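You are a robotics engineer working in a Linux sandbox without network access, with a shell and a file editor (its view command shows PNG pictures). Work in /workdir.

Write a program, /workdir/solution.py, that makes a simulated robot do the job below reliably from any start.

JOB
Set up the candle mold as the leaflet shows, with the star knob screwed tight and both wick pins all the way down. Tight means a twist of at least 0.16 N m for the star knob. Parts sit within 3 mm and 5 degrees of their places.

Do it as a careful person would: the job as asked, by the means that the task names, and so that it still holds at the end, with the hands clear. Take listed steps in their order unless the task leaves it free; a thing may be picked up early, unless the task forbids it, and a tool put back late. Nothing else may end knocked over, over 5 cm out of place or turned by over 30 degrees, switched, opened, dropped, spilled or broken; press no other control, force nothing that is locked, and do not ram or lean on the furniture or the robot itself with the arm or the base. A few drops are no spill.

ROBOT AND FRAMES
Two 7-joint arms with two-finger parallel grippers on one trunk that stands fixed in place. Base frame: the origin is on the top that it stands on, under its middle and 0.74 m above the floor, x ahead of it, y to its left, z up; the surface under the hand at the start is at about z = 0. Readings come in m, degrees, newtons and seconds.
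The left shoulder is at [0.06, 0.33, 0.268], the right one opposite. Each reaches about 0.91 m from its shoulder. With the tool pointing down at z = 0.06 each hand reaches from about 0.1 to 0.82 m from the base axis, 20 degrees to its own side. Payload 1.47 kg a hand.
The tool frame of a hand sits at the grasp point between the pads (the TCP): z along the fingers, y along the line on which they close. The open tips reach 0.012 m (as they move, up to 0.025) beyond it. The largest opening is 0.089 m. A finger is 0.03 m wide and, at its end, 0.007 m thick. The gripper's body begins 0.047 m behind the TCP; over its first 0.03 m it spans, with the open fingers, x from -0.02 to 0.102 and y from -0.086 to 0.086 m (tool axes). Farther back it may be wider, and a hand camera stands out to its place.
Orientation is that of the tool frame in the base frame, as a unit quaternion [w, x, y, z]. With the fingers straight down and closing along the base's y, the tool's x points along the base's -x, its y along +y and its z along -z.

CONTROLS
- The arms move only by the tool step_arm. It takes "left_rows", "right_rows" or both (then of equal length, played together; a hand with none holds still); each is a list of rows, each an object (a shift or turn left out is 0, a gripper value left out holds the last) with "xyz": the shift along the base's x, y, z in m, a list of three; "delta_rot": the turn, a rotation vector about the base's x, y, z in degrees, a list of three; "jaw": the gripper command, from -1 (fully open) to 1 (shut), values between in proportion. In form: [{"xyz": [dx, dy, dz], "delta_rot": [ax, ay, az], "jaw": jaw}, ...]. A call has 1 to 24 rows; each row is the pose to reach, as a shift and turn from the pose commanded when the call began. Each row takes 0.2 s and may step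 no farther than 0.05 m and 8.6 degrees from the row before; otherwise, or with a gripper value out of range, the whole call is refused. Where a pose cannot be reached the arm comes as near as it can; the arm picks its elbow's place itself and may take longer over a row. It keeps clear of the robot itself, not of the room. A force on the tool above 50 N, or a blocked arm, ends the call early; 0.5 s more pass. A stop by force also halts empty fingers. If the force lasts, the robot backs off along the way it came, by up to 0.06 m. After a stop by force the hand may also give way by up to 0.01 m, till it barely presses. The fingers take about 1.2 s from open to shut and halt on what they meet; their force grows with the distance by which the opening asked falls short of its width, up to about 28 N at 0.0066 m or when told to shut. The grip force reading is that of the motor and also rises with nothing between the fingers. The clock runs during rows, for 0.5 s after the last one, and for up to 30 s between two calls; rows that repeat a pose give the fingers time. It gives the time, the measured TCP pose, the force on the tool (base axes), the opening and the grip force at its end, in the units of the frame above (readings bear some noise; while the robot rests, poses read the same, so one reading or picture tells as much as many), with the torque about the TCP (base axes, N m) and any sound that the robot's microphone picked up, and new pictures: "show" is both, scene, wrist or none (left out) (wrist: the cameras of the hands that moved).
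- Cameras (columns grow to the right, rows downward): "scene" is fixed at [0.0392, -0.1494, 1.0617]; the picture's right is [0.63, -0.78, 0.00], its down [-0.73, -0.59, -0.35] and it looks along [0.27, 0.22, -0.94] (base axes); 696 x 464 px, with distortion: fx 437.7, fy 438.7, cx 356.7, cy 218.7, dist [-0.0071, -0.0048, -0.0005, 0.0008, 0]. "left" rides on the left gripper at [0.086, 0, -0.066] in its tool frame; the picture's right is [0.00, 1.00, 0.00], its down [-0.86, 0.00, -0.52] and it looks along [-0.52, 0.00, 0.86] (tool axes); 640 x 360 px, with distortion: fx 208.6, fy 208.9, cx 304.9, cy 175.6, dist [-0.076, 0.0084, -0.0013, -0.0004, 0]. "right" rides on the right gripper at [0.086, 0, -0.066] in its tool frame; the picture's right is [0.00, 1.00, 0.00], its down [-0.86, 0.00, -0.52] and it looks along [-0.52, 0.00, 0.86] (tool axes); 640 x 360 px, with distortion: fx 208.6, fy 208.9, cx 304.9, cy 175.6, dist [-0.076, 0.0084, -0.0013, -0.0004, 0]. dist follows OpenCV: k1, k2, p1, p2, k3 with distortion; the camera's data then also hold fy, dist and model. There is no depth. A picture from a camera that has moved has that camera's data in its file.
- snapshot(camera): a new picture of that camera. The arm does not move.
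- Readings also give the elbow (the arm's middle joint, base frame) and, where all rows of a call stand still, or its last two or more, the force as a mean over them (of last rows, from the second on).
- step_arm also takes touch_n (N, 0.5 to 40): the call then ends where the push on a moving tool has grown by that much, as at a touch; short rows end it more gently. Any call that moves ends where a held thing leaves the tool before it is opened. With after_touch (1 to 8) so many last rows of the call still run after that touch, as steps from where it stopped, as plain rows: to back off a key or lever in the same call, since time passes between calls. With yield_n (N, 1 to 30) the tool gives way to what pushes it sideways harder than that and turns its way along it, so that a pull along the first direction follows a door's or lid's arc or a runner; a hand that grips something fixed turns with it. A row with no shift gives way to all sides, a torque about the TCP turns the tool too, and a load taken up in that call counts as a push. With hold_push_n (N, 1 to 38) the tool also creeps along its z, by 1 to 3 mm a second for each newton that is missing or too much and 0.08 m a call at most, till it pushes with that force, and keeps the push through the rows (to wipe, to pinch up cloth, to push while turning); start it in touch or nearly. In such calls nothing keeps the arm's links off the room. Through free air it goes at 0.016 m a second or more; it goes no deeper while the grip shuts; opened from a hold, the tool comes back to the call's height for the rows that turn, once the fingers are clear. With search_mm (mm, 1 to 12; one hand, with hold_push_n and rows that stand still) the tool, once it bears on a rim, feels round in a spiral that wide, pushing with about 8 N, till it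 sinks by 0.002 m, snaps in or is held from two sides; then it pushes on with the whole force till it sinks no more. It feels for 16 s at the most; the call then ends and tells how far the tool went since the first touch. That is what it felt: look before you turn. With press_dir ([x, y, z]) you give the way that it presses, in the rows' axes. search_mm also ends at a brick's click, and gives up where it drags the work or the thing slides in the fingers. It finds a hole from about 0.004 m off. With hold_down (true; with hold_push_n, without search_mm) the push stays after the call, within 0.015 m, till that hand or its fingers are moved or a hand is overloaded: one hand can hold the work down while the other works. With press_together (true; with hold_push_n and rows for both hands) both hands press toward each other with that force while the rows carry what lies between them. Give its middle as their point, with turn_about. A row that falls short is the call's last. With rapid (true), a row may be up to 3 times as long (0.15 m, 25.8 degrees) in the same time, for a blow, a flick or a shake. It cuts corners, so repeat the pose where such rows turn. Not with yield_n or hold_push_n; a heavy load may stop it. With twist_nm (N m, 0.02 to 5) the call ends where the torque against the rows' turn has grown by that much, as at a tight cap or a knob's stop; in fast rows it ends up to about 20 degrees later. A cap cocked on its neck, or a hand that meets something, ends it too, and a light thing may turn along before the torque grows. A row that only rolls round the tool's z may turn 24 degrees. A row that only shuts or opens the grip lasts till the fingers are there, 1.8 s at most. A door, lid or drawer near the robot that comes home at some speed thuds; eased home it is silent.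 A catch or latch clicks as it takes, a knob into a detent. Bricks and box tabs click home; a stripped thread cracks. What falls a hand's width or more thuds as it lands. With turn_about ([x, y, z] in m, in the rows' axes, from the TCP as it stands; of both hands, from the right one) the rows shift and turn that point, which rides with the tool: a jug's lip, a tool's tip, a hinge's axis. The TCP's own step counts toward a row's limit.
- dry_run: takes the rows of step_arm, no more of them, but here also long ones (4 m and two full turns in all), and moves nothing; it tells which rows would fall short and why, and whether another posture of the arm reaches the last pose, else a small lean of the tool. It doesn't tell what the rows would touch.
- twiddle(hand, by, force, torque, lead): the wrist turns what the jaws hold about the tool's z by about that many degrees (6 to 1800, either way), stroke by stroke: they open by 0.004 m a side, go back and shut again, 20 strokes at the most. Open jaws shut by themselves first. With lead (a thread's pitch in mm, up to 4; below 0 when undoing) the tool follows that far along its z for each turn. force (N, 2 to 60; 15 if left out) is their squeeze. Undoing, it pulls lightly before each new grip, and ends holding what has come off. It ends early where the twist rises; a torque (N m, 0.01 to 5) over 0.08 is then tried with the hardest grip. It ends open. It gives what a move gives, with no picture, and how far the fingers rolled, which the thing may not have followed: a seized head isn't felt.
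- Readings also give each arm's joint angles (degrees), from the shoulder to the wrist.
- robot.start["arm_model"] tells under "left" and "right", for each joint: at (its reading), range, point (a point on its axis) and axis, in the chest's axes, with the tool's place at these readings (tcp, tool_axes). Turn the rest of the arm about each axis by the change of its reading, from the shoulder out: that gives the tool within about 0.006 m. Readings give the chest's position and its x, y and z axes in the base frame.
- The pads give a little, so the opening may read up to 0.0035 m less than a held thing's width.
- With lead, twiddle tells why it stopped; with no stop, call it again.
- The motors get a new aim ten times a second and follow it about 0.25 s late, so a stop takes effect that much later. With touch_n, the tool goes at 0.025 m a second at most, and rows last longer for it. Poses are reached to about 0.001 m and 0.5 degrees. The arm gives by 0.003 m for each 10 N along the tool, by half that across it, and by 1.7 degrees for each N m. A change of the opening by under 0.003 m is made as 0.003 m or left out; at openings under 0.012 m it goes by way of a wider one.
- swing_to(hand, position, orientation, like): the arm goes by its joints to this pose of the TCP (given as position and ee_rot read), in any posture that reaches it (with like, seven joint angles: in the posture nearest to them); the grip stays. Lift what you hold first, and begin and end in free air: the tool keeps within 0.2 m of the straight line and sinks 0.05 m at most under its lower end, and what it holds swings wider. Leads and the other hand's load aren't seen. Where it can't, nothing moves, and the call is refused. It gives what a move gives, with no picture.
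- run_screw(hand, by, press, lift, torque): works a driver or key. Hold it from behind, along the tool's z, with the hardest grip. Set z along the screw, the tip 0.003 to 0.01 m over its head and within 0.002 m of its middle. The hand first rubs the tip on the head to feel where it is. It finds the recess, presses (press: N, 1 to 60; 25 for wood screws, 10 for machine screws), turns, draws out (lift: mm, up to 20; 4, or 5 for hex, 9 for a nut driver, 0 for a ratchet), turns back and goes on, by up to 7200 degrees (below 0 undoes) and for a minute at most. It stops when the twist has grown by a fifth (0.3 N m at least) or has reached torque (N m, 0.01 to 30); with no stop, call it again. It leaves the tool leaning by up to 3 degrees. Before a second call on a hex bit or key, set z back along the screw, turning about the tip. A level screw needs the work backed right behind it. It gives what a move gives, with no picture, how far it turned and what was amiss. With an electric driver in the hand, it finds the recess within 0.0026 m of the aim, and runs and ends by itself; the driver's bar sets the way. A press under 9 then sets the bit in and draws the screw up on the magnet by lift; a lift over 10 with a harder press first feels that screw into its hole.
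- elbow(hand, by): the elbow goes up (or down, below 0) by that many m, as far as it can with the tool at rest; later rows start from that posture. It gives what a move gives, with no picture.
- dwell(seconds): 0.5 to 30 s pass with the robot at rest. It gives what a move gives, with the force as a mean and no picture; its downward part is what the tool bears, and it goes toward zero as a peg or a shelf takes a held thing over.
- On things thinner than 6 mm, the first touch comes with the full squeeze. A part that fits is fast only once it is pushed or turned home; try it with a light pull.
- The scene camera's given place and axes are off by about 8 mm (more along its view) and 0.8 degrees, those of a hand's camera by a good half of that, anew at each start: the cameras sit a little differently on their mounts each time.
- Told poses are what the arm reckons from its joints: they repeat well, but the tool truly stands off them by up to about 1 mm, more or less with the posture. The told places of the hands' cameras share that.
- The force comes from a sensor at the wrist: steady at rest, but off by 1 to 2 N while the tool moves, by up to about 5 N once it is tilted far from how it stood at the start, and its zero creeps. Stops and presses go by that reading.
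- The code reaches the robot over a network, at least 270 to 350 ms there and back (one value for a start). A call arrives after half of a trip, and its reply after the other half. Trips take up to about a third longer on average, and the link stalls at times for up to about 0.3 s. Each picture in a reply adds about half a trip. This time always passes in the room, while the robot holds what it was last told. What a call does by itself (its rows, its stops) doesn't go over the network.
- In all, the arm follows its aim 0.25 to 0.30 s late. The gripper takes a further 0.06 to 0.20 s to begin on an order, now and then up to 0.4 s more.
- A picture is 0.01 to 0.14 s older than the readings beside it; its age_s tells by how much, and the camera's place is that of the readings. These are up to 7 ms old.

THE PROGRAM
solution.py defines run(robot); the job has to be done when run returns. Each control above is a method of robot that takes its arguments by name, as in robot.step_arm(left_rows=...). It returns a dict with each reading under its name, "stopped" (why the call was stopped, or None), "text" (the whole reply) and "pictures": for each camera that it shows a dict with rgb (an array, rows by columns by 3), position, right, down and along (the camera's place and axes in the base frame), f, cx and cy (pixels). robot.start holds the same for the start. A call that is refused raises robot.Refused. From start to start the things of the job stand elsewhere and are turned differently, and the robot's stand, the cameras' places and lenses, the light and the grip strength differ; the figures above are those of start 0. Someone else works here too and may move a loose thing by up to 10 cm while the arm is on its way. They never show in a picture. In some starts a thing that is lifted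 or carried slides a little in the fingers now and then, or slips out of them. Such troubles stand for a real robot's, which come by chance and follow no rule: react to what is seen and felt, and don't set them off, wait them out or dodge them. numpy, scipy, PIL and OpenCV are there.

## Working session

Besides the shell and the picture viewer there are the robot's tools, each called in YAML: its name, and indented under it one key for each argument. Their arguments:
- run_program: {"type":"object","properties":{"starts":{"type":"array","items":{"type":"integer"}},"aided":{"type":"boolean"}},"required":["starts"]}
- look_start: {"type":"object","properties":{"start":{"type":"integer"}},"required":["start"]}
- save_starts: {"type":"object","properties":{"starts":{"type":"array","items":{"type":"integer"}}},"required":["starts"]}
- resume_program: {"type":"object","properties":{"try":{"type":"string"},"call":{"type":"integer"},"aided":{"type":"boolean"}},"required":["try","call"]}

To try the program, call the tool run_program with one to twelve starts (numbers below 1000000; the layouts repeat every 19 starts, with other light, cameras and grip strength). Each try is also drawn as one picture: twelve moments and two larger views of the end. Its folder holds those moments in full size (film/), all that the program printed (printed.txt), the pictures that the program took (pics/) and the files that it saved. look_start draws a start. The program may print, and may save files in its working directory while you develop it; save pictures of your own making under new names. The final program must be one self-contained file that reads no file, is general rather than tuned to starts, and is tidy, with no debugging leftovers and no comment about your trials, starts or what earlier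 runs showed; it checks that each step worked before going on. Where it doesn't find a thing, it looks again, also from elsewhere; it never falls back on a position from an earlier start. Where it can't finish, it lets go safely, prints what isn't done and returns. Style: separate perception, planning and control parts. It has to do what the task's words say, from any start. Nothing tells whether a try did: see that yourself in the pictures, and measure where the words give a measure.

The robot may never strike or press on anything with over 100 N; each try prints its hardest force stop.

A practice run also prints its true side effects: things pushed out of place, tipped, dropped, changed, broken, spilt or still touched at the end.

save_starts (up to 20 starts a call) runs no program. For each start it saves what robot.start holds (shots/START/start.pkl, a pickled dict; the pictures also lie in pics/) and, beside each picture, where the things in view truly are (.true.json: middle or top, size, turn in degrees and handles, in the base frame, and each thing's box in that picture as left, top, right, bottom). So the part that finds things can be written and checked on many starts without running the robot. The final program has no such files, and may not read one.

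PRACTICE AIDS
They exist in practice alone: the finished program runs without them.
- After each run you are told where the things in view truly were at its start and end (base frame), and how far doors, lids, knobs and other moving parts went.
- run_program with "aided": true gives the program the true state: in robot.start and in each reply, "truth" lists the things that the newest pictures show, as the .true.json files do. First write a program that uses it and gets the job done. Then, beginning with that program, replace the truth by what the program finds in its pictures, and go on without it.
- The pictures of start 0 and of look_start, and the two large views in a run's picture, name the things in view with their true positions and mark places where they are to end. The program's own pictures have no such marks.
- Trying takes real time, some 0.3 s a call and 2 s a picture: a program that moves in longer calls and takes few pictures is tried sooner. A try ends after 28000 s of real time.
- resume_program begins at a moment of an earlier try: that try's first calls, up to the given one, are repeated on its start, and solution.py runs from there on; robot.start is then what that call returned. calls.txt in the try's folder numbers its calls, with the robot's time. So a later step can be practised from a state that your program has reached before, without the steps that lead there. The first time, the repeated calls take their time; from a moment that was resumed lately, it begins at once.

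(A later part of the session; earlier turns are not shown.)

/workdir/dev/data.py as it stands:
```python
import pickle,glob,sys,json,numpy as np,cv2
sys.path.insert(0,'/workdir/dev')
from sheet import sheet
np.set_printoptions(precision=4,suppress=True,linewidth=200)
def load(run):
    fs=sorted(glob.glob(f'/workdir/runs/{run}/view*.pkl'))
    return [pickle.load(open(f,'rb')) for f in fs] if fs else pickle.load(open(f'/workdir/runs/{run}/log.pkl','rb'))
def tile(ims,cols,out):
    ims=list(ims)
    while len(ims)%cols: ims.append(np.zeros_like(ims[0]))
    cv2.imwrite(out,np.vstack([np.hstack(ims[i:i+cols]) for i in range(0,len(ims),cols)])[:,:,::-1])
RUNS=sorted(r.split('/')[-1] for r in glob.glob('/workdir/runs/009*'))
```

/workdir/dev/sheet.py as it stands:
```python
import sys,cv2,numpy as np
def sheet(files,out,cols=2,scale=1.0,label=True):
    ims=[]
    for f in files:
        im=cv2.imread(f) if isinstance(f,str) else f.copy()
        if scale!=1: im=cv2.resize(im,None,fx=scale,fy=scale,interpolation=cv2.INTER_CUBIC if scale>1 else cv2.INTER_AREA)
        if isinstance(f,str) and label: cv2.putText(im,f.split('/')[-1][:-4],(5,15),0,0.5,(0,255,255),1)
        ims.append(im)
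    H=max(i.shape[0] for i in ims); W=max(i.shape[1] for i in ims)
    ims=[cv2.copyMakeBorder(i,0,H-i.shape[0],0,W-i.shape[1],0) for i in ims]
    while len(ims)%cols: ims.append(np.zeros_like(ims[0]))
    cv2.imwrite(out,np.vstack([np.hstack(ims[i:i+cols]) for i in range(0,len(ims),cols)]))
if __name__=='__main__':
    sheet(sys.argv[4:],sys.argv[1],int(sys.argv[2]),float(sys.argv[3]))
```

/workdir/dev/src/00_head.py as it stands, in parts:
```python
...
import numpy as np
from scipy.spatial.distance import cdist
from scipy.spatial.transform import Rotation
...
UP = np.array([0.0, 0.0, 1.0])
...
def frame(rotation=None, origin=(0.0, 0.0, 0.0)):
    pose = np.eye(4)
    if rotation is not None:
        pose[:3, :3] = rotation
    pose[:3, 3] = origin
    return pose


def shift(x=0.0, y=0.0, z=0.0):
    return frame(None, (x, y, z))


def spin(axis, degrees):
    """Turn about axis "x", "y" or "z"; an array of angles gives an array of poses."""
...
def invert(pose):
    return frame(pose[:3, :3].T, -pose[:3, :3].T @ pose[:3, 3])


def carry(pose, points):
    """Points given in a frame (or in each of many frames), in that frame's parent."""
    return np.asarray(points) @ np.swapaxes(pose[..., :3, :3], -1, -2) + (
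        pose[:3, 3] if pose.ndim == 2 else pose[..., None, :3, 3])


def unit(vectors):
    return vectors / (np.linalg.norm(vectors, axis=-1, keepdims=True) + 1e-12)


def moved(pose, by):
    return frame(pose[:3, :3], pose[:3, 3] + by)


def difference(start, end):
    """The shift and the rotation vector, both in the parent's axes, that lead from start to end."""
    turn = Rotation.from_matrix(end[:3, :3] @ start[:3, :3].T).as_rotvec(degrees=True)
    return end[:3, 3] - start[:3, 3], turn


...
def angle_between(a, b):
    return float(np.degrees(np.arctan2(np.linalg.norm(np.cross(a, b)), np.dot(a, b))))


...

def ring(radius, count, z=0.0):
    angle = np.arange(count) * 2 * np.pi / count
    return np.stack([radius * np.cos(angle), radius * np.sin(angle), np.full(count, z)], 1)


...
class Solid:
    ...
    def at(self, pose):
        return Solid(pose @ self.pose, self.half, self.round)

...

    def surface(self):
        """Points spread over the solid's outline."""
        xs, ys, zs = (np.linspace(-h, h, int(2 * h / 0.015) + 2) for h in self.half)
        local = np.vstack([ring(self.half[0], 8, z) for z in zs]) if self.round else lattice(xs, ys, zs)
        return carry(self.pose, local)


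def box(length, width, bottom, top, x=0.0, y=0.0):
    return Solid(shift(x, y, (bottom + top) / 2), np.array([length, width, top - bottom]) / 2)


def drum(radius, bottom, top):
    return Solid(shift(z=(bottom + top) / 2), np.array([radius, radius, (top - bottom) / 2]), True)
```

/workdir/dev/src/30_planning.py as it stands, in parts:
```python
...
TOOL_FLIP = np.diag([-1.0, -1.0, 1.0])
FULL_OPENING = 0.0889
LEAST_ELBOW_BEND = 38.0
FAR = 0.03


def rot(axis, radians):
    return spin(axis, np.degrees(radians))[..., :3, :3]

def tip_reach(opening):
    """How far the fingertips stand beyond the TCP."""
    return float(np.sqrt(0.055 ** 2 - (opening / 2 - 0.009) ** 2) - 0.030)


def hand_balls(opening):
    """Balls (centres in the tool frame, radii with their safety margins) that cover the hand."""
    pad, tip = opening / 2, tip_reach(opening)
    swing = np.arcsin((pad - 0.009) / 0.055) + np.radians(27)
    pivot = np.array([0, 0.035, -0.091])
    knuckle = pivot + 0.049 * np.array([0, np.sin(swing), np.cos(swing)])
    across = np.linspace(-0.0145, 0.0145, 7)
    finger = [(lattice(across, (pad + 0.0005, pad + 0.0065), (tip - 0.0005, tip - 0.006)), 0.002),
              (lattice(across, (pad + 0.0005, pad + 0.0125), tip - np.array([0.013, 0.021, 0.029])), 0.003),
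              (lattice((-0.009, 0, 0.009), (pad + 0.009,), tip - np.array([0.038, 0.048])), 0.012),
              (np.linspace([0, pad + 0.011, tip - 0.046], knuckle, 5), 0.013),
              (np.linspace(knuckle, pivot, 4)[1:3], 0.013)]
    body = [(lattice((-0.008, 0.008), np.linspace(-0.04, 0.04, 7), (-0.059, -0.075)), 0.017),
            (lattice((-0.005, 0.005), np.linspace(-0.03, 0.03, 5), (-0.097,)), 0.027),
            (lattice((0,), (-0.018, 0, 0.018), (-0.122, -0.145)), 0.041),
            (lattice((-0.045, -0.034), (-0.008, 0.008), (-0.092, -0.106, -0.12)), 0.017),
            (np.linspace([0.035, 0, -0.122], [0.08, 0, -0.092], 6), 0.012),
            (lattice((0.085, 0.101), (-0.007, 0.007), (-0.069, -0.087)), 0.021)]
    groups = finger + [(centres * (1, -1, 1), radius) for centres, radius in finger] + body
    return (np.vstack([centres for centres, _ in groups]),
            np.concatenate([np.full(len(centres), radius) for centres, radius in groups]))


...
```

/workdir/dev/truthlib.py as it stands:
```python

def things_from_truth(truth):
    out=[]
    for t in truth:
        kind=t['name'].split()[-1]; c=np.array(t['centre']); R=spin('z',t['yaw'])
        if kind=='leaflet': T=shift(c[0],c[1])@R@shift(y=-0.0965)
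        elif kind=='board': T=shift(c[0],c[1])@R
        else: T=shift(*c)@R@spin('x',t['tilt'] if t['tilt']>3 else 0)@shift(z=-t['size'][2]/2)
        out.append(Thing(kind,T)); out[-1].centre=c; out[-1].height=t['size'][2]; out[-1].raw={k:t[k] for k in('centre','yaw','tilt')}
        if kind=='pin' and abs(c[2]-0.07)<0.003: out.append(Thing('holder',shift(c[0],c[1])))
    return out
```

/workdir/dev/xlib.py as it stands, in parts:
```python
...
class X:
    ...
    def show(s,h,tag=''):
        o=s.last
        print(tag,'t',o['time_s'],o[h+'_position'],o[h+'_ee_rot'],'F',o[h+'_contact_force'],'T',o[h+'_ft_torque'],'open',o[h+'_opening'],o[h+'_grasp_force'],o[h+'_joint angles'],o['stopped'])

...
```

```bash
cd /workdir; cat > dev/src/10_parts.py <<'E'


# ======================================================================================================
# The kit. Each part has its origin under its middle and its z upward as it sits in the finished mold.
# ======================================================================================================

PLATE = (0.170, 0.076, 0.012)
CAVITY_X, RECESS_RADIUS, RECESS_FLOOR = 0.045, 0.026, 0.010
POST_RADIUS, POST_TOP = 0.004, 0.124
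FLANGE_RADIUS, FLANGE_TOP, PLUG_RADIUS, SEAL_TOP = 0.025, 0.010, 0.0215, 0.018
TUBE_RADIUS, BORE_RADIUS, TUBE_LENGTH = 0.0245, 0.022, 0.085
YOKE, BOSS_HEIGHT = (0.146, 0.020, 0.018), 0.006
HUB_RADIUS, HUB_TOP, STAR_RADIUS, STAR_FLATS, KNOB_TOP = 0.008, 0.011, 0.018, 0.032, 0.023
SHAFT_RADIUS, HEAD_RADIUS, HEAD_BOTTOM, PIN_TOP = 0.002, 0.007, 0.096, 0.118
BOARD = (0.170, 0.190, 0.009)
HOLDER_RADIUS, HOLDER_TOP, PIN_IN_HOLDER = 0.016, 0.049, 0.011
LEAFLET_WIDTH, LEAFLET_LENGTH, LEAFLET_LEAN, LEAFLET_DEPTH = 0.420, 0.297, 27.0, 0.193

TUBE_SEAT = RECESS_FLOOR + FLANGE_TOP
YOKE_TOP = TUBE_SEAT + TUBE_LENGTH + YOKE[2] - BOSS_HEIGHT
SEAT_HEIGHT = {"seal": RECESS_FLOOR, "tube": TUBE_SEAT, "yoke": YOKE_TOP - YOKE[2], "knob": YOKE_TOP,
               "pin": YOKE_TOP - HEAD_BOTTOM}
ENTRY_DEPTH = {"seal": PLATE[2] - RECESS_FLOOR, "tube": SEAL_TOP - FLANGE_TOP, "knob": POST_TOP - YOKE_TOP,
               "yoke": POST_TOP - YOKE_TOP + YOKE[2] - BOSS_HEIGHT, "pin": HEAD_BOTTOM}

SOLIDS = {
    "base": [box(PLATE[0], PLATE[1], 0, PLATE[2]), drum(POST_RADIUS, 0, POST_TOP)],
    "seal": [drum(FLANGE_RADIUS, 0, FLANGE_TOP), drum(PLUG_RADIUS, FLANGE_TOP, SEAL_TOP)],
    "tube": [drum(TUBE_RADIUS, 0, TUBE_LENGTH)],
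    "yoke": [box(YOKE[0], YOKE[1], 0, YOKE[2])],
    "knob": [drum(HUB_RADIUS, 0, HUB_TOP), drum(STAR_RADIUS, HUB_TOP, KNOB_TOP)],
    "pin": [drum(SHAFT_RADIUS, 0, HEAD_BOTTOM), drum(HEAD_RADIUS, HEAD_BOTTOM, PIN_TOP)],
    "board": [box(BOARD[0], BOARD[1], 0, BOARD[2])],
    "holder": [drum(HOLDER_RADIUS, 0, HOLDER_TOP)],
    "leaflet": [box(LEAFLET_WIDTH, 0.02, 0, LEAFLET_LENGTH + 0.006, y=0.008).at(spin("x", -LEAFLET_LEAN)),
                box(LEAFLET_WIDTH, 0.10, 0, 0.16, y=0.135), box(LEAFLET_WIDTH, LEAFLET_DEPTH, 0, 0.01, y=0.097)],
}


def lathe(*profile, x=0.0, y=0.0):
    """Points on a round body with these (radius, height) corners."""
    return np.vstack([ring(radius, 36, z) for radius, z in profile]) + (x, y, 0)


def slab(length, width, corner, *heights, x=0.0):
    """Points round a rectangle with rounded corners, at each height."""
    arcs = carry(spin("z", 7.5), ring(corner, 24))
    outline = arcs + np.sign(arcs) * (length / 2 - corner, width / 2 - corner, 0)
    return np.vstack([outline + (x, 0, z) for z in heights])


# Convex lumps, with their paints, whose joint outline is what a camera sees of a part.
LUMPS = {
    "base": [("metal", lathe((POST_RADIUS, PLATE[2]), (POST_RADIUS, POST_TOP)))],
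    "seal": [("red", lathe((0.024, 0), (FLANGE_RADIUS, 0.001), (FLANGE_RADIUS, FLANGE_TOP))),
             ("red", lathe((PLUG_RADIUS, FLANGE_TOP), (PLUG_RADIUS, 0.014), (0.019, SEAL_TOP)))],
    "tube": [("metal", lathe((TUBE_RADIUS, 0), (TUBE_RADIUS, TUBE_LENGTH)))],
    "yoke": [("yellow", slab(YOKE[0], YOKE[1], 0.004, BOSS_HEIGHT, YOKE[2]))]
    + [("yellow", np.vstack([slab(0.038, 0.016, 0.003, 0, x=x), slab(0.042, 0.019, 0.003, BOSS_HEIGHT, x=x)]))
       for x in (-CAVITY_X, CAVITY_X)],
    "knob": [("slate", lathe((HUB_RADIUS, 0), (HUB_RADIUS, HUB_TOP))),
             ("slate", lathe((0.013, HUB_TOP), (0.013, KNOB_TOP)))]
    + [("slate", lathe((0.005, HUB_TOP), (0.005, KNOB_TOP), x=x, y=y)) for x, y, _ in ring(STAR_RADIUS - 0.005, 6)],
    "pin": [("metal", lathe((0.001, 0), (SHAFT_RADIUS, 0.002), (SHAFT_RADIUS, HEAD_BOTTOM))),
            ("blue", lathe((HEAD_RADIUS, HEAD_BOTTOM), (HEAD_RADIUS, PIN_TOP - 0.0015), (0.0055, PIN_TOP)))],
    "board": [("bare", slab(BOARD[0], BOARD[1], 0.008, 0, BOARD[2]))],
    "leaflet": [("pale", carry(spin("x", 90 - LEAFLET_LEAN) @ shift(y=LEAFLET_LENGTH / 2),
                               slab(LEAFLET_WIDTH, LEAFLET_LENGTH, 0.001, 0)))],
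}

# Rims of flat faces that are brighter than what lies beyond: (points, face up 1 or down -1, outer 1 or hole -1).
RIMS = {
    "base": [(slab(PLATE[0], PLATE[1], 0.008, PLATE[2]), 1, 1)]
    + [(lathe((RECESS_RADIUS, PLATE[2]), x=x), 1, -1) for x in (-CAVITY_X, CAVITY_X)],
    "seal": [(lathe((0.005, SEAL_TOP)), 1, -1)],
    "tube": [(lathe((radius, z)), face, side) for radius, side in ((TUBE_RADIUS, 1), (BORE_RADIUS, -1))
             for z, face in ((0, -1), (TUBE_LENGTH, 1))],
    "yoke": [(lathe((radius, YOKE[2]), x=x), 1, -1)
             for x, radius in ((-CAVITY_X, 0.0025), (0, 0.0045), (CAVITY_X, 0.0025))],
}


def seat_of(kind, end):
    """A part's pose on the base, at its end -1 or 1, or (0) on the post."""
    return shift(end * CAVITY_X, 0, SEAT_HEIGHT[kind])


def spread(shifts, turns):
    """The covariance of a pose from its deviations along (m) and about (degrees) three axes."""
    return np.diag(np.r_[np.broadcast_to(shifts, 3), np.radians(np.broadcast_to(turns, 3))] ** 2)


@dataclass(eq=False)
class Thing:
    """A thing with its pose, the doubt about that pose, and the parts fitted to it (posed in its own frame)."""
    kind: str
    pose: np.ndarray
    doubt: np.ndarray = field(default_factory=lambda: spread(0.01, 10))
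    fitted: list = field(default_factory=list)

    def members(self):
        return [(self.kind, self.pose)] + [(part.kind, self.pose @ part.pose) for part in self.fitted]

    def solids(self):
        return [solid.at(pose) for kind, pose in self.members() for solid in SOLIDS[kind]]

    def points(self):
        return carry(self.pose, np.vstack([points for _, points in LUMPS[self.kind]]))

    @property
    def middle(self):
        points = self.points()
        return (points.min(0) + points.max(0)) / 2

    @property
    def tilt(self):
        return angle_between(self.pose[:3, 2], UP)
E
python3 - <<'E'
p='/workdir/dev/src/00_head.py'; s=open(p).read()
s=s.replace('''    def surface(self):''','''    def blocks(self, eye, points):
        """Which points are hidden from the eye by this solid."""
        start = (eye - self.pose[:3, 3]) @ self.pose[:3, :3]
        ray = (points - eye) @ self.pose[:3, :3] + 1e-12
        spans = np.stack([(-self.half - start) / ray, (self.half - start) / ray])
        enter, leave = spans.min(0).max(1), spans.max(0).min(1)
        if self.round:
            square = (ray[:, :2] ** 2).sum(1)
            nearest = -(ray[:, :2] @ start[:2]) / square
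            half = np.sqrt(np.maximum(nearest ** 2 - (start[:2] @ start[:2] - self.half[0] ** 2) / square, 0))
            enter, leave = np.maximum(enter, nearest - half), np.minimum(leave, nearest + half)
        return np.maximum(enter, 0) < np.minimum(leave, 1 - 0.001 / np.linalg.norm(ray, axis=1))

    def surface(self):''')
s=s.replace('''def difference(start, end):''','''def nudged(pose, by, pivot):
    """The pose shifted by by[:3] and turned about the pivot by the rotation vector by[3:] (radians)."""
    return frame(Rotation.from_rotvec(by[3:]).as_matrix(), pivot + by[:3]) @ moved(pose, -pivot)


def difference(start, end):''')
s=s.replace('''def ring(radius''','''def ramp(values, low, high):
    return np.clip((values - low) / (high - low), 0, 1)


def ring(radius''')
s=s.replace('''def box(length''','''def box(length''')
open(p,'w').write(s)
p='/workdir/dev/src/30_planning.py'; s=open(p).read()
a=s.index('def tip_reach'); b=s.index('def hand_balls')
tip=s[a:b]; s=s[:a]+s[b:]; s=s.replace("FULL_OPENING = 0.0889\n","")
open(p,'w').write(s)
open('/workdir/dev/src/15_hand.py','w').write('''

FULL_OPENING = 0.0889


'''+tip.rstrip()+'''


def hand_solids(opening):
    """The parts of a hand that stand in its camera's view, in the tool frame."""
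    pad, tip = opening / 2, tip_reach(opening)
    fingers = [box(0.032, width, tip - back, tip - front, y=side * (pad + width / 2)) for side in (-1, 1)
               for width, front, back in ((0.008, -0.001, 0.02), (0.015, 0.008, 0.05), (0.04, 0.03, 0.1))]
    return fingers + [box(0.054, 0.12, -0.12, -0.044)]
''')
E
cat > dev/src/20_perception.py <<'E'


# ======================================================================================================
# Perception
# ======================================================================================================

MAT_COLOUR = np.array([0.62, 1.0, 0.955], np.float32)
PROBE_STEP = 0.5


def paint_match(paint, colours):
    """How well colours, scaled so that the mat has MAT_COLOUR, match a paint: from 0 to 1."""
    red, green, blue = np.moveaxis(colours, -1, 0)
    top = np.maximum(np.maximum(red, green), blue) + 0.08
    cool, warm = (green - red) / top, (green - blue) / top
    if paint == "red":
        return ramp(cool, -0.25, -0.45) * ramp(warm, 0.25, 0.15)
    if paint == "yellow":
        return ramp(warm, 0.2, 0.35) * ramp(cool, -0.45, -0.3)
    if paint == "blue":
        return ramp(warm, -0.1, -0.22) * ramp(cool, 0.1, 0.2)
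    if paint == "pale":
        return ramp(top, 1.1, 1.4) * ramp(cool, 0.22, 0.12) * ramp(warm - cool, 0.2, 0.1)
    if paint == "slate":
        return ramp(cool, 0.26, 0.18) * ramp(warm - cool, 0.04, -0.04) * ramp(top, 1.6, 1.3) * ramp(warm, -0.3, -0.2)
    if paint == "dark":
        return ramp(top, 0.9, 0.6) * ramp(cool, 0.26, 0.18)
    mat = ramp(cool, 0.12, 0.26) * ramp(warm, -0.2, -0.1)
    return mat if paint == "mat" else 1 - mat


class View:
    """One picture of a hand's camera. Its mount is the correction of that camera's given place."""

    def __init__(self, picture, mount, tool, opening):
        self.mount = mount
        self.given = frame(np.array([picture[axis] for axis in ("right", "down", "along")]).T, picture["position"])
        self.focal = np.array([picture["f"], picture.get("fy", picture["f"])])
        self.centre = np.array([picture["cx"], picture["cy"]])
        self.lens = picture.get("dist", [0.0] * 5)
        self.hand = [solid.at(tool) for solid in hand_solids(opening)]
        self.rgb = np.ascontiguousarray(picture["rgb"])
        sparse = self.rgb[::4, ::4].reshape(-1, 3).astype(np.float32)
        green = sparse[:, 1]
        mat = (green - sparse[:, 0] > 0.2 * (green + 10)) & (np.abs(green - sparse[:, 2]) < 0.25 * green)
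        self.gain = MAT_COLOUR / np.median(sparse[mat], 0) if mat.mean() > 0.02 else np.float32(1 / 110)

    @property
    def camera(self):
        return self.given @ self.mount.pose

    def pixels(self, points):
        local = carry(invert(self.camera), points)
        x, y = np.clip(local[..., :2] / np.maximum(local[..., 2:], 1e-4), -4, 4).T
        k1, k2, p1, p2, k3 = self.lens
        square = x * x + y * y
        scale = 1 + square * (k1 + square * (k2 + square * k3))
        return np.stack([x * scale + 2 * p1 * x * y + p2 * (square + 2 * x * x),
                         y * scale + 2 * p2 * x * y + p1 * (square + 2 * y * y)]).T * self.focal + self.centre

    def sees(self, points, solids):
        """Which points lie in the picture and are hidden neither by the hand nor by the solids."""
        pixels, eye = self.pixels(points), self.camera[:3, 3]
        seen = ((pixels > 3) & (pixels < np.array(self.rgb.shape[1::-1]) - 4)).all(1)
        if seen.any():
            sight = unit(points[seen].mean(0) - eye)
            width = np.arccos(np.clip((unit(points[seen] - eye) @ sight).min(), -1, 1))
            for solid in self.hand + solids:
                away, size = solid.pose[:3, 3] - eye, np.linalg.norm(solid.half)
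                distance = np.linalg.norm(away)
                if size > distance or np.arccos(away @ sight / distance) < width + np.arcsin(size / distance):
                    seen[seen] = ~solid.blocks(eye, points[seen])
        return seen

    def colours(self, pixels):
        """The scaled colours at a two-dimensional array of pixels."""
        return cv2.remap(self.rgb, pixels.astype(np.float32), None, cv2.INTER_LINEAR,
                         borderMode=cv2.BORDER_REPLICATE) * self.gain


def walk_round(corners, flat, spacing):
    """Evenly spaced places on a closed line: as points in space, their directions and points in the picture."""
    lengths = np.linalg.norm(np.roll(flat, -1, 0) - flat, axis=1) + 1e-9
    ends = np.cumsum(lengths)
    count = int(np.clip(ends[-1] / spacing, 8, 240))
    places = (np.arange(count) + 0.5) * ends[-1] / count
    side = np.searchsorted(ends, places)
    share = ((ends[side] - places) / lengths[side])[:, None]
    ahead = (side + 1) % len(corners)
    return (share * corners[side] + (1 - share) * corners[ahead], unit(corners[ahead] - corners[side]),
            share * flat[side] + (1 - share) * flat[ahead])


def contour(view, kind, pose):
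    """The edges that a part shows: points, their directions, points on their inner side, and their paints."""
    to_camera, pixel = invert(view.camera), 1 / view.focal[0]
    hulls, edges = [], []

    def flatten(points):
        local = carry(to_camera, points)
        return local[:, :2] / np.maximum(local[:, 2:], 0.005)

    for paint, lump in LUMPS[kind]:
        points = carry(pose, lump)
        flat = flatten(points)
        hull = cv2.convexHull(np.float32(flat * 1000), returnPoints=False)[:, 0]
        hulls.append((paint, points[hull], flat[hull]))
    for paint, corners, flat in hulls:
        points, directions, places = walk_round(corners, flat, 2.5 * pixel)
        outer = np.ones(len(points), bool)
        for _, _, other in hulls:
            if other is not flat:
                outward = unit(np.roll(other, -1, 0) - other)[:, ::-1] * (1, -1)
                outer &= (places @ outward.T - (other * outward).sum(1)).max(1) > 0.5 * pixel
        edges.append((points[outer], directions[outer], 0 * points[outer] + corners.mean(0), [paint] * outer.sum()))
    for rim, face, side in RIMS.get(kind, []):
        corners = carry(pose, rim)
        if face * pose[:3, 2] @ unit(view.camera[:3, 3] - corners.mean(0)) > 0.2:
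            points, directions, _ = walk_round(corners, flatten(corners), 2.5 * pixel)
            inner = points + 0.001 * side * np.cross(pose[:3, 2], directions)
            edges.append((points, directions, inner, ["rim"] * len(points)))
    return [np.concatenate(column) for column in zip(*edges)]


def find_edges(view, kind, pose, solids, reach):
    """Looks for a part's edges within reach (pixels) of where its pose puts them.

    Returns the edge points, how each moves across its edge in the picture (pixels per m), how far off it
    was found, and how sure that is.
    """
    points, directions, inner, paints = contour(view, kind, pose)
    seen = view.sees(points, solids)
    if seen.sum() < 4:
        return np.zeros((0, 3)), np.zeros((0, 3)), np.zeros(0), np.zeros(0)
    points, directions, inner, paints = points[seen], directions[seen], inner[seen], paints[seen]
    pixels = view.pixels(points)
    slopes = np.stack([view.pixels(points + 1e-5 * axis) - pixels for axis in np.eye(3)], -1) / 1e-5
    along = unit(np.einsum("nij,nj->ni", slopes, directions))
    normals = along[:, ::-1] * (1, -1)
    normals *= np.sign(np.einsum("ni,nij,nj->n", normals, slopes, points - inner))[:, None]
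    steps = np.arange(-reach - 2, reach + 2.01, PROBE_STEP)
    probes = pixels[:, None] + steps[:, None] * normals[:, None]
    profile = sum(view.colours(probes + beside * along[:, None]) for beside in (-0.7, 0, 0.7)) / 3
    change = profile[:, 5:-3] - profile[:, 3:-5]
    inside, outside, steps = profile[:, :-8], profile[:, 8:], steps[4:-4]
    strength = np.linalg.norm(change, axis=2)
    sure = 0.6 * ramp(strength, 0.04, 0.2)
    for paint in set(paints) - {"metal"}:
        rows = paints == paint
        if paint == "rim":
            strength[rows] = np.maximum(-change[rows].sum(2) / np.sqrt(3), 0)
            sure[rows] = ramp(strength[rows], 0.04, 0.3)
        else:
            sure[rows] = paint_match(paint, inside[rows]) * (1 - paint_match(paint, outside[rows]))
    peaks = (strength[:, 1:-1] >= strength[:, :-2]) & (strength[:, 1:-1] >= strength[:, 2:])
    merit = peaks * (np.sqrt(strength) * sure * np.exp(-0.7 * (steps / reach) ** 2))[:, 1:-1]
    rows, best = np.arange(len(points)), merit.argmax(1) + 1
    before, peak, after = (strength[rows, best + i] for i in (-1, 0, 1))
    offsets = steps[best] + PROBE_STEP * np.clip(0.5 * (after - before) / (2 * peak - before - after + 1e-6), -1, 1)
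    return points, np.einsum("ni,nij->nj", normals, slopes), offsets, sure[rows, best] * (merit.max(1) > 0)


def fit(things, views, others, reaches, mounts=()):
    """Moves the things (and corrects the given camera mounts) till their edges match the views.

    Each pose starts from its doubt and ends with a smaller one. Returns for each thing the share of its edges
    that were confirmed, and how many edges it should show.
    """
    unknowns = list(things) + list(mounts)
    slot = {item: np.arange(6) + 6 * i for i, item in enumerate(unknowns)}
    prior = block_diag(*[np.linalg.inv(item.doubt) for item in unknowns])
    total = np.zeros(len(prior))
    for reach in reaches:
        blocks = []
        pivots = {item: item.middle if item in things else np.zeros(3) for item in unknowns}
        members = [(thing, kind, pose, [solid.at(pose) for solid in SOLIDS[kind]])
                   for thing in list(things) + [other for other in others if other not in things]
                   for kind, pose in thing.members()]
        for view, (thing, kind, pose, own) in itertools.product(views, members):
            if thing in things:
                solids = [solid for member in members if member[3] is not own for solid in member[3]]
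                points, slopes, offsets, sure = find_edges(view, kind, pose, solids, reach)
                jacobian, columns = np.hstack([slopes, np.cross(points - pivots[thing], slopes)]), slot[thing]
                if view.mount in mounts:
                    axes, eye = view.given[:3, :3], view.given[:3, 3]
                    jacobian = np.hstack([jacobian, -slopes @ axes, -np.cross(points - eye, slopes) @ axes])
                    columns = np.r_[columns, slot[view.mount]]
                blocks.append((thing, columns, jacobian, offsets, sure))
        step = np.zeros(len(prior))
        for scale in np.array([0.6, 0.4, 0.25, 0.25]) * reach:
            normal, pull = prior.copy(), -prior @ total
            for _, columns, jacobian, offsets, sure in blocks:
                weights = sure / (1 + ((offsets - jacobian @ step[columns]) / max(scale, 0.6)) ** 2) ** 2
                # Blur makes all edges of a part seem a little too far out or in; that share is left aside.
                weighted = jacobian.T * weights
                weighted -= np.outer(weighted.sum(1), weights) / (weights.sum() + 12)
                normal[np.ix_(columns, columns)] += weighted @ jacobian
                pull[columns] += weighted @ offsets
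            step = np.linalg.solve(normal, pull)
        total += step
        for item in unknowns:
            item.pose = nudged(item.pose, step[slot[item]], pivots[item])
    doubt, confirmed, shown = np.linalg.inv(normal), dict.fromkeys(things, 0.0), dict.fromkeys(things, 0)
    for item in unknowns:
        item.doubt = doubt[np.ix_(slot[item], slot[item])]
    for thing, columns, jacobian, offsets, sure in blocks:
        confirmed[thing] += sure @ np.exp(-(offsets - jacobian @ step[columns]) ** 2 / 2)
        shown[thing] += len(sure)
    return [(confirmed[thing] / max(shown[thing], 1), shown[thing]) for thing in things]
E
sed -i 's/^from scipy.spatial.distance/from scipy.linalg import block_diag\nfrom scipy.spatial.distance/' dev/src/00_head.py
cat >> dev/data.py <<'E'
import subprocess,importlib.util
def lib():
    src=''.join(open(f).read() for f in sorted(glob.glob('/workdir/dev/src/[0-5]*.py')))+open('/workdir/dev/truthlib.py').read()
    open('/tmp/devlib.py','w').write(src); sys.path.insert(0,'/tmp'); import devlib; return devlib
S=lib()
def tool_of(v,side=None):
    side=side or v['side']; w,x,y,z=v['state'][side+'_ee_rot']; return S.frame(S.Rotation.from_quat([x,y,z,w]).as_matrix(),v['state'][side+'_position'])
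def new_mounts(): return {h:S.Thing('mount',np.eye(4),S.spread(0.004,0.6)) for h in S.SIDES}
def view_of(v,mounts): return S.View(v['pic'],mounts[v['side']],tool_of(v),v['state'][v['side']+'_opening'])
def draw(view,things,reach=3,zoom=1,box=None,others=()):
    im=view.rgb; x0=y0=0
    if box is not None:
        c=view.pixels(box[0][None])[0]; x0=int(np.clip(c[0]-box[1],0,640-2*box[1])); y0=int(np.clip(c[1]-box[2],0,360-2*box[2])); im=im[y0:y0+2*box[2],x0:x0+2*box[1]]
    im=cv2.resize(im,None,fx=zoom,fy=zoom,interpolation=cv2.INTER_CUBIC)
    mem=[(t,k,p,[s.at(p) for s in S.SOLIDS[k]]) for t in list(things)+[o for o in others if o not in things] for k,p in t.members()]
    for t,k,p,own in mem:
        if k=='holder' or t not in things: continue
        P,sl,off,sure=S.find_edges(view,k,p,[s for m in mem if m[3] is not own for s in m[3]],reach)
        if len(P):
            for u,o,s in zip((view.pixels(P)-(x0,y0)+0.5)*zoom-0.5,off,sure):
                good=s*np.exp(-o*o/2); cv2.circle(im,tuple(np.round(u).astype(int).tolist()),int(zoom>2),(0,255,0) if good>0.4 else (255,0,255),-1)
    return im
E
cd dev; cat > p1.py <<'E'
from data import *
import time
def calib(r,verbose=True):
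    L=load(r); M=new_mounts(); cal=[v for v in L if v['tag'] in('survey','cal')]; V=[view_of(v,M) for v in cal]
    tr={}
    for v in cal:
        for t in v['truth']: tr[(t['name'],tuple(t['centre']))]=t
    T=S.things_from_truth(tr.values()); use=[t for t in T if t.kind in('base','seal','yoke','board','tube','pin','knob') and t.tilt<3]
    T0=[t.pose.copy() for t in use]
    for t in use: t.doubt=S.spread((0.01,0.01,0.0003 if t.kind!='pin' else 0.002),(0.1,0.1,5) if t.kind!='pin' else 2)
    t0=time.time(); q=S.fit(use,V,T,(8,5,3,2,2),list(M.values()))
    if verbose:
        print(r,'t %.1f'%(time.time()-t0),' '.join(f'{h} {(M[h].pose[:3,3]*1000).round(1)} {S.difference(np.eye(4),M[h].pose)[1].round(2)}' for h in M))
        print('   ',' '.join('%s %.2f %s'%(t.kind,a,((t.pose[:2,3]-p[:2,3])*1000).round(1).tolist()) for t,p,(a,n) in zip(use,T0,q)))
    return L,M,V,T
if __name__=='__main__':
    for r in RUNS: L,M,V,T=calib(r)
    tile([draw(V[i],T,zoom=1.5) for i in (0,2,3,7)],2,'/tmp/a.png')
E
python3 p1.py
```

```text
009_start19 t 1.0 left [ -4.2  -2.4 -10.2] [ 0.49  0.19 -0.02] right [-2.5 -0.8 -7.6] [ 0.21  0.24 -0.27]
    base 0.66 [0.6, -0.9] seal 0.82 [0.6, -1.3] tube 0.61 [0.3, -1.9] pin 0.65 [-1.7, -1.3] seal 0.81 [1.3, -2.6] pin 0.62 [0.3, 0.2] yoke 0.86 [0.5, -1.2] knob 0.37 [1.3, -2.0] board 0.81 [0.6, -2.3] board 0.78 [0.5, -1.2]
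009_start21 t 1.1 left [1.6 0.7 6.9] [ 0.18 -0.13  0.01] right [0.6 1.9 0.7] [0.43 0.5  0.1 ]
    base 0.68 [0.8, 0.8] seal 0.81 [1.2, 0.5] tube 0.69 [2.0, 0.8] pin 0.69 [-0.0, -0.1] seal 0.79 [2.7, -0.4] tube 0.66 [0.2, 0.5] pin 0.53 [-2.9, -0.6] yoke 0.91 [1.1, 0.9] knob 0.48 [1.3, -0.9] board 0.85 [1.2, 0.4] board 0.76 [2.3, 0.1]
009_start22 t 1.0 left [ 3.3 -1.2  1.2] [-0.01  0.13  0.17] right [ 0.1 -1.7  5.9] [-0.53  0.12 -0.01]
    base 0.78 [0.3, -0.2] seal 0.93 [0.1, -0.3] tube 0.67 [0.5, -0.6] pin 0.69 [-0.0, 0.3] seal 0.95 [-0.2, 0.8] pin 0.64 [0.0, 1.7] yoke 0.93 [-0.4, 0.0] knob 0.52 [-1.6, -0.1] board 0.92 [-0.0, -0.5] board 0.90 [0.2, 0.5]
009_start23 t 1.0 left [8.3 1.1 0.6] [-0.57  0.14  0.04] right [ 2.9 -3.2 -0.1] [-0.23 -0.14  0.04]
    base 0.76 [-0.7, -1.2] seal 0.91 [-0.9, -1.2] tube 0.61 [-0.7, -1.7] pin 0.64 [-1.7, -1.7] seal 0.91 [-1.3, 0.2] pin 0.65 [-2.2, 1.0] yoke 0.87 [-1.4, -1.3] knob 0.53 [-2.4, -0.2] board 0.87 [-1.0, -1.7] board 0.88 [-1.2, -0.1]
009_start27 t 0.9 left [-2.1  1.6 -0.1] [ 0.11 -0.02  0.32] right [1.6 1.2 1.8] [ 0.48 -0.11 -0.82]
    base 0.65 [-1.2, -0.1] seal 0.92 [-0.2, 0.1] tube 0.69 [-0.2, -0.5] pin 0.66 [-1.4, -0.3] pin 0.49 [-0.6, 1.4] yoke 0.87 [-0.1, 0.2] knob 0.45 [-1.1, 0.3] board 0.80 [-1.3, -0.2] board 0.90 [-0.6, 0.2]
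009_start29 t 0.9 left [ 2.4 -2.2  8.4] [-0.94 -0.52 -0.47] right [ 2.4 -6.4  5.8] [-0.59 -0.15  0.07]
    base 0.60 [-2.0, 0.2] seal 0.79 [-1.9, 0.6] tube 0.64 [-2.3, 0.4] pin 0.66 [-2.8, 1.7] pin 0.59 [-0.2, 1.3] yoke 0.82 [-1.9, 1.3] knob 0.36 [0.4, 1.6] board 0.73 [-0.8, 0.4] board 0.78 [-2.1, 0.9]
009_start32 t 0.9 left [-2.1  1.4  4.3] [0.05 0.28 0.38] right [-1.6 -5.3 -4.7] [-0.03 -0.17 -0.26]
    base 0.69 [0.1, 0.0] seal 0.82 [-0.2, 0.9] tube 0.66 [0.1, 1.0] pin 0.67 [-0.9, 0.3] seal 0.85 [-0.4, -0.1] tube 0.65 [-0.0, 0.6] pin 0.64 [-1.0, 2.4] yoke 0.89 [-0.6, 1.0] board 0.86 [-0.4, 0.8] board 0.81 [0.3, -0.1]
009_start35 t 0.9 left [-0.7  2.2 -3.5] [-0.05  0.13  0.85] right [ 7.3 -1.   7.4] [-0.7  -0.17  0.44]
    base 0.60 [0.6, -1.0] seal 0.59 [1.5, -1.8] tube 0.57 [0.6, -2.5] pin 0.68 [-0.1, -1.5] tube 0.59 [1.1, -0.0] pin 0.49 [0.8, -1.0] yoke 0.83 [1.2, -2.4] knob 0.49 [0.9, 0.5] board 0.78 [0.4, 0.2] board 0.73 [1.4, -2.2]
009_start37 t 0.9 left [ 0.7  3.6 -5.1] [ 0.16 -0.52 -0.3 ] right [ 1.2  4.  -0.5] [-0.22 -0.18 -0.46]
    base 0.63 [0.2, 1.1] seal 0.82 [-0.2, 1.0] tube 0.63 [-0.2, 0.5] pin 0.63 [-0.6, 1.9] seal 0.85 [0.2, 0.6] tube 0.61 [0.2, 1.1] pin 0.63 [1.6, 2.1] yoke 0.81 [0.0, 1.3] board 0.78 [0.0, 1.0] board 0.71 [-0.1, 1.0]
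```

View /tmp/a.png

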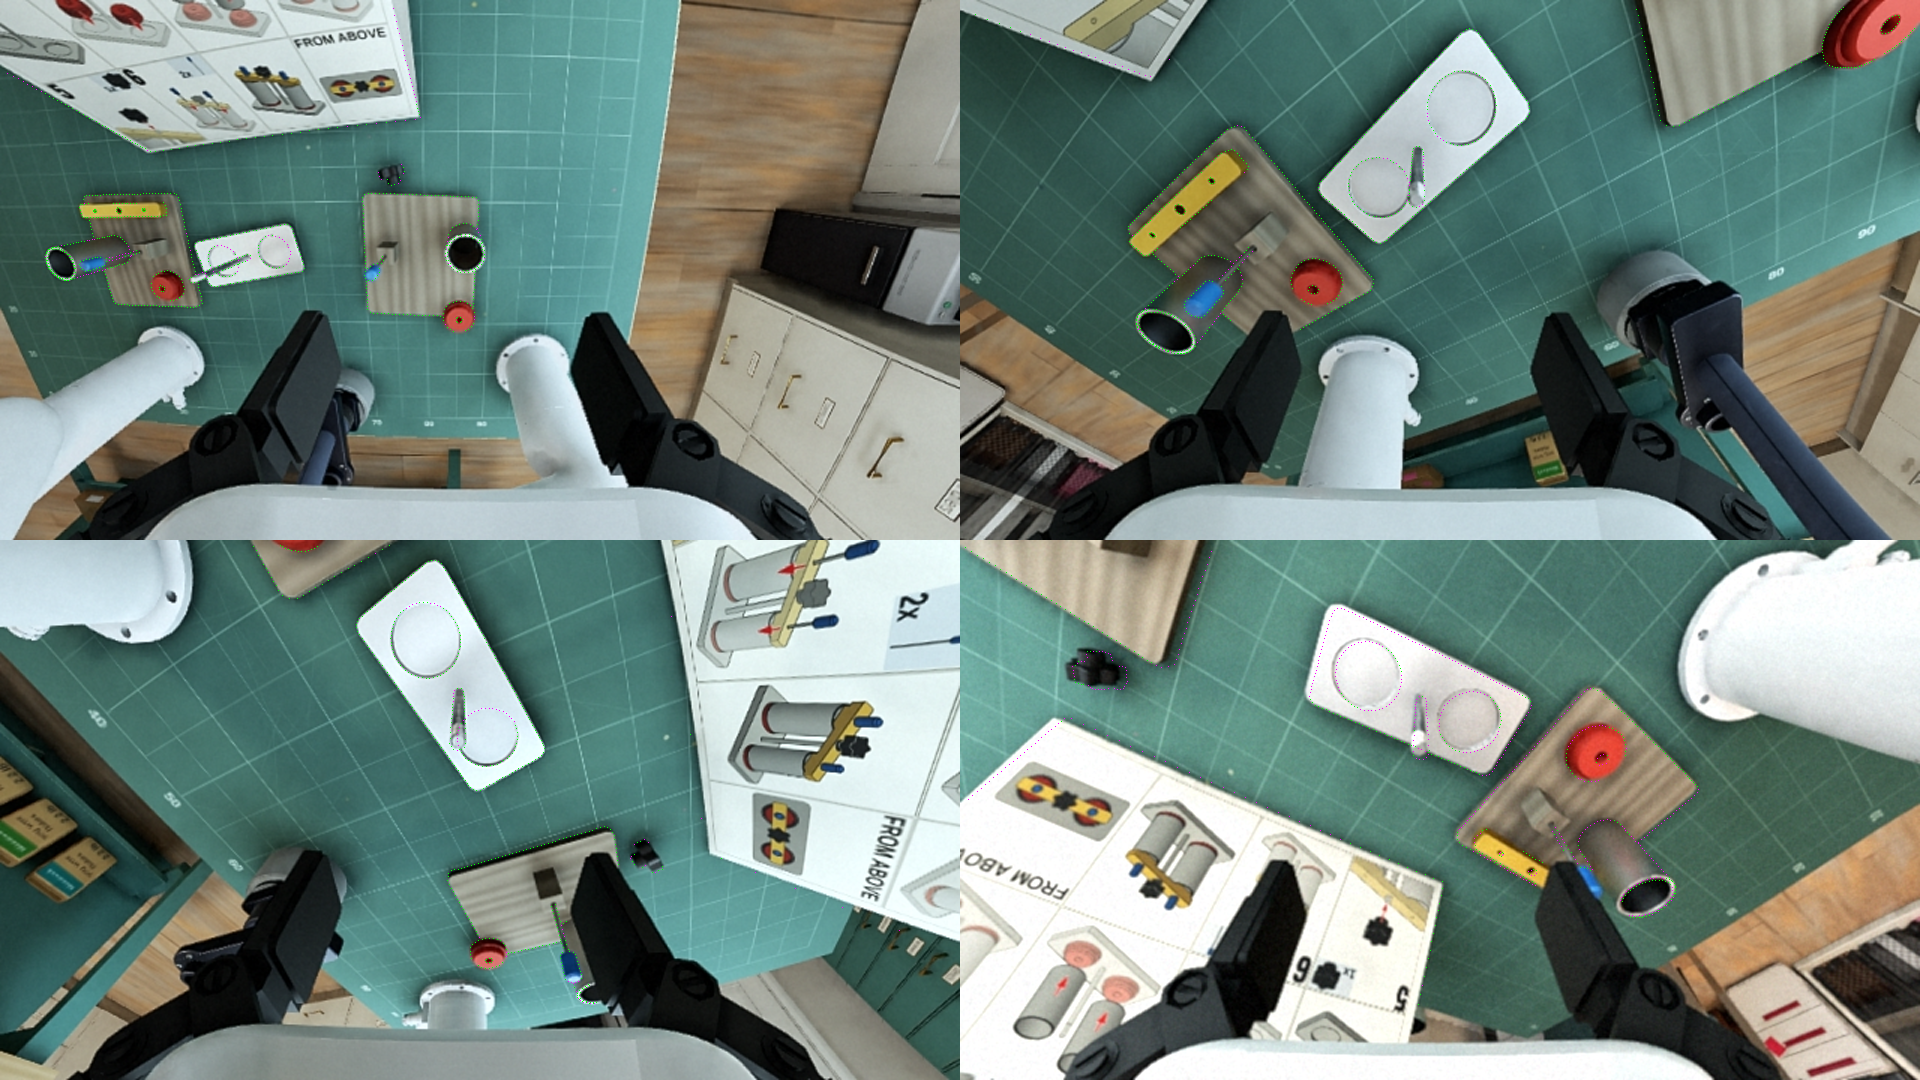

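```bash
cd /workdir/dev; cat > p2.py <<'E'
from p1 import *
for r in sys.argv[1:]:
    L=load(r); print(r)
    for v in L[:16]:
        M=new_mounts(); M[v['side']].doubt=S.spread(0.01,2); V=view_of(v,M); T=S.things_from_truth(v['truth']); use=[t for t in T if t.kind in('base','seal','yoke','board','tube') and t.tilt<3]
        for t in use: t.doubt=S.spread((0.0003,0.0003,0.0001),(0.05,0.05,0.3))
        q=S.fit(use,[V],T,(10,6,3,2,2),[M[v['side']]]); m=M[v['side']]
        T0=tool_of(v); 
        print(v['side'][0],v['tag'].ljust(11),(m.pose[:3,3]*1000).round(1),S.difference(np.eye(4),m.pose)[1].round(2),'sd',(np.sqrt(np.diag(m.doubt))[:3]*1000).round(1),'q %.2f'%np.mean([a for a,n in q if n>20]),'age',v['pic']['age_s'],(S.invert(T0)@V.given)[:3,3].round(4),np.round(v['state'][v['side']+'_joint angles']).astype(int))
E
python3 p2.py 009_start37 009_start29
```

```text
009_start37
r survey      [3.7 4.4 0.7] [-0.2  -0.38 -0.43] sd [1.3 1.7 1.7] q 0.83 age 0.034 [ 0.0868 -0.0011 -0.0678] [ 22 -47   6 134  -2  80  27]
r survey      [-0.9  4.7 -0.8] [-0.33  0.1  -0.37] sd [4.1 2.4 3.1] q 0.84 age 0.053 [ 0.088  -0.0003 -0.0677] [ 28   8   4  85  12  79 -60]
r cal         [ 2.9  3.1 -0.7] [-0.3  -0.29 -0.45] sd [0.5 0.7 0.3] q 0.90 age 0.023 [ 0.086  -0.0011 -0.068 ] [ 64   8   7 112  -1  60 104]
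r cal         [0.4 3.7 0.9] [-0.35  0.   -0.38] sd [0.8 0.8 0.3] q 0.87 age 0.043 [ 0.088  -0.0002 -0.0678] [ 56   2  11 120   0  58   0]
r cal         [-0.4  4.1 -1. ] [-0.3  -0.12 -0.37] sd [0.4 0.4 0.2] q 0.84 age 0.047 [ 0.0864  0.0015 -0.0679] [  49    9   15  111   -3   60 -102]
l survey      [-0.5  2.1 -3.7] [ 0.01 -0.35 -0.27] sd [1.6 2.  0.8] q 0.82 age 0.052 [ 0.0856  0.0005 -0.0651] [ 22 -47   6 134  -2  79  27]
l survey      [ 0.8  4.4 -3.4] [-0.13 -0.4  -0.33] sd [1.8 2.4 1.1] q 0.74 age 0.051 [ 0.0867  0.0006 -0.0649] [ 29   8   3  85  13  79 -60]
l cal         [-0.6  3.4 -2.4] [-0.12  0.04 -0.12] sd [0.7 0.9 0.4] q 0.85 age 0.031 [ 0.0872 -0.0009 -0.0654] [  37  -36    2  153    2   63 -107]
l cal         [-1.2  1.2 -1.9] [-0.36 -0.35 -0.29] sd [0.7 0.9 0.4] q 0.85 age 0.048 [ 0.0868  0.0014 -0.0651] [ 40 -45   5 159   4  67  -3]
l cal         [-1.8  0.3 -3.3] [-0.07 -0.01 -0.23] sd [0.8 0.8 0.3] q 0.87 age 0.023 [ 0.0858 -0.0002 -0.0646] [ 42 -36   8 153   6  63 101]
l seal hover  [ 0.7  1.7 -5.4] [ 0.08 -0.57 -0.19] sd [0.9 0.8 0.6] q 0.88 age 0.046 [ 0.0861 -0.0004 -0.0651] [ 62   3  14 125   8  44 137]
l tube hover  [ 1.4  4.1 -3.8] [-0.1  -0.38 -0.33] sd [0.3 0.5 0.4] q 0.79 age 0.027 [ 0.0876 -0.0004 -0.0656] [ 58  25  12  93  -5  63 -99]
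l pin hover   [-1.9  2.2 -2.8] [-0.06 -0.22 -0.29] sd [0.4 0.6 0.3] q 0.80 age 0.026 [ 0.0863  0.0012 -0.0654] [ 54   3  11 120  -1  57  33]
l pin near    [-2.   2.6 -2.9] [-0.04 -0.19 -0.27] sd [0.4 0.4 0.2] q 0.78 age 0.037 [ 0.0865  0.001  -0.065 ] [ 54   4  11 121  -1  55  33]
l yoke hover  [-1.5  2.8 -4.2] [ 0.32  0.04 -0.16] sd [0.6 0.5 0.4] q 0.83 age 0.034 [ 0.0851 -0.0001 -0.0652] [  6 -38  -5 159  -4  59  94]
r seal hover  [ 0.6  1.6 -4.1] [-0.55  0.01 -0.29] sd [0.9 0.8 0.6] q 0.87 age 0.05 [ 0.0841 -0.0003 -0.0674] [ 60   8  16 129  19  15 149]
009_start29
r survey      [ 4.6 -7.4  7.2] [-0.52 -0.38  0.12] sd [1.7 2.5 2.4] q 0.83 age 0.039 [ 0.0859  0.0007 -0.0678] [ 22 -47   6 134  -2  80  27]
r survey      [ 2.8 -4.1  8.1] [-0.27 -0.01  0.11] sd [4.1 3.3 3.5] q 0.84 age 0.028 [ 0.0861 -0.0012 -0.068 ] [ 29   8   3  85  12  79 -60]
r cal         [ 1.3 -8.   4.9] [-0.56 -0.09  0.24] sd [0.6 0.8 0.3] q 0.90 age 0.052 [ 0.0862  0.001  -0.0681] [ 64   8   6 112  -1  60 104]
r cal         [ 3.4 -7.4  5.8] [-0.72 -0.09  0.24] sd [0.7 0.9 0.3] q 0.91 age 0.042 [ 0.0854 -0.0004 -0.0676] [ 56   1  10 121   0  58   0]
r cal         [ 2.8 -4.7  6.7] [-0.54 -0.3   0.18] sd [0.4 0.5 0.3] q 0.84 age 0.024 [ 0.0872 -0.0011 -0.0677] [  50    8   14  112   -2   60 -102]
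l survey      [ 0.1 -0.9 10.6] [-0.6  -0.44 -0.11] sd [3.  3.  0.9] q 0.80 age 0.046 [ 0.0872 -0.0004 -0.0651] [ 22 -47   6 134  -2  80  28]
l survey      [4.2 2.5 7.7] [-0.29 -0.79 -0.23] sd [4.8 4.5 3.4] q 0.63 age 0.025 [ 0.0859 -0.0011 -0.065 ] [ 28   8   3  85  12  79 -60]
l cal         [-2.9 -1.3  9.8] [-0.47  0.09  0.03] sd [0.7 0.8 0.3] q 0.78 age 0.02 [ 0.0863 -0.0002 -0.0657] [  38  -34    2  152    1   62 -107]
l cal         [-2.  -1.2 10.5] [-0.66 -0.08 -0.02] sd [0.7 0.9 0.3] q 0.82 age 0.046 [ 0.0872 -0.0008 -0.0654] [ 40 -44   5 158   4  66  -3]
l cal         [-3.1 -2.4  9.7] [-0.86 -0.23 -0.1 ] sd [0.8 1.  0.3] q 0.92 age 0.042 [ 0.0871  0.0007 -0.0651] [ 46 -34   5 152   3  62 103]
l seal hover  [-6.8 -1.5  7.2] [-0.57  0.64  0.07] sd [1.5 1.7 1.8] q 0.93 age 0.019 [ 0.0872 -0.0008 -0.0658] [53 30 10 85 -6 66 28]
l pin hover   [-1.5 -1.2 10.4] [-0.67 -0.21  0.01] sd [0.6 0.9 0.5] q 0.76 age 0.043 [ 0.0875 -0.0001 -0.0646] [ 56   1   7 122   0  57  33]
l pin near    [-1.2 -1.3 11. ] [-0.63 -0.24 -0.03] sd [0.6 0.7 0.5] q 0.73 age 0.024 [ 0.0874 -0.0005 -0.0655] [ 56   2   7 124   0  54  33]
l yoke hover  [-4.7  0.1  8.9] [-0.22  0.04 -0.09] sd [0.5 0.4 0.3] q 0.80 age 0.031 [ 0.0862  0.0015 -0.0655] [  4 -38  -3 159  -2  59  93]
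l knob hover  [-2.6 -1.   9.6] [-0.73 -0.34 -0.06] sd [5. 3. 2.] q 0.99 age 0.023 [ 0.0873  0.0008 -0.0655] [ 62  13  12 111   9  54  98]
l knob near   [-3.  -0.6  9.4] [-0.64 -0.21 -0.08] sd [2.7 1.5 1.6] q 0.99 age 0.021 [ 0.0875  0.0003 -0.0653] [ 63  21  12 116   8  41  97]
```

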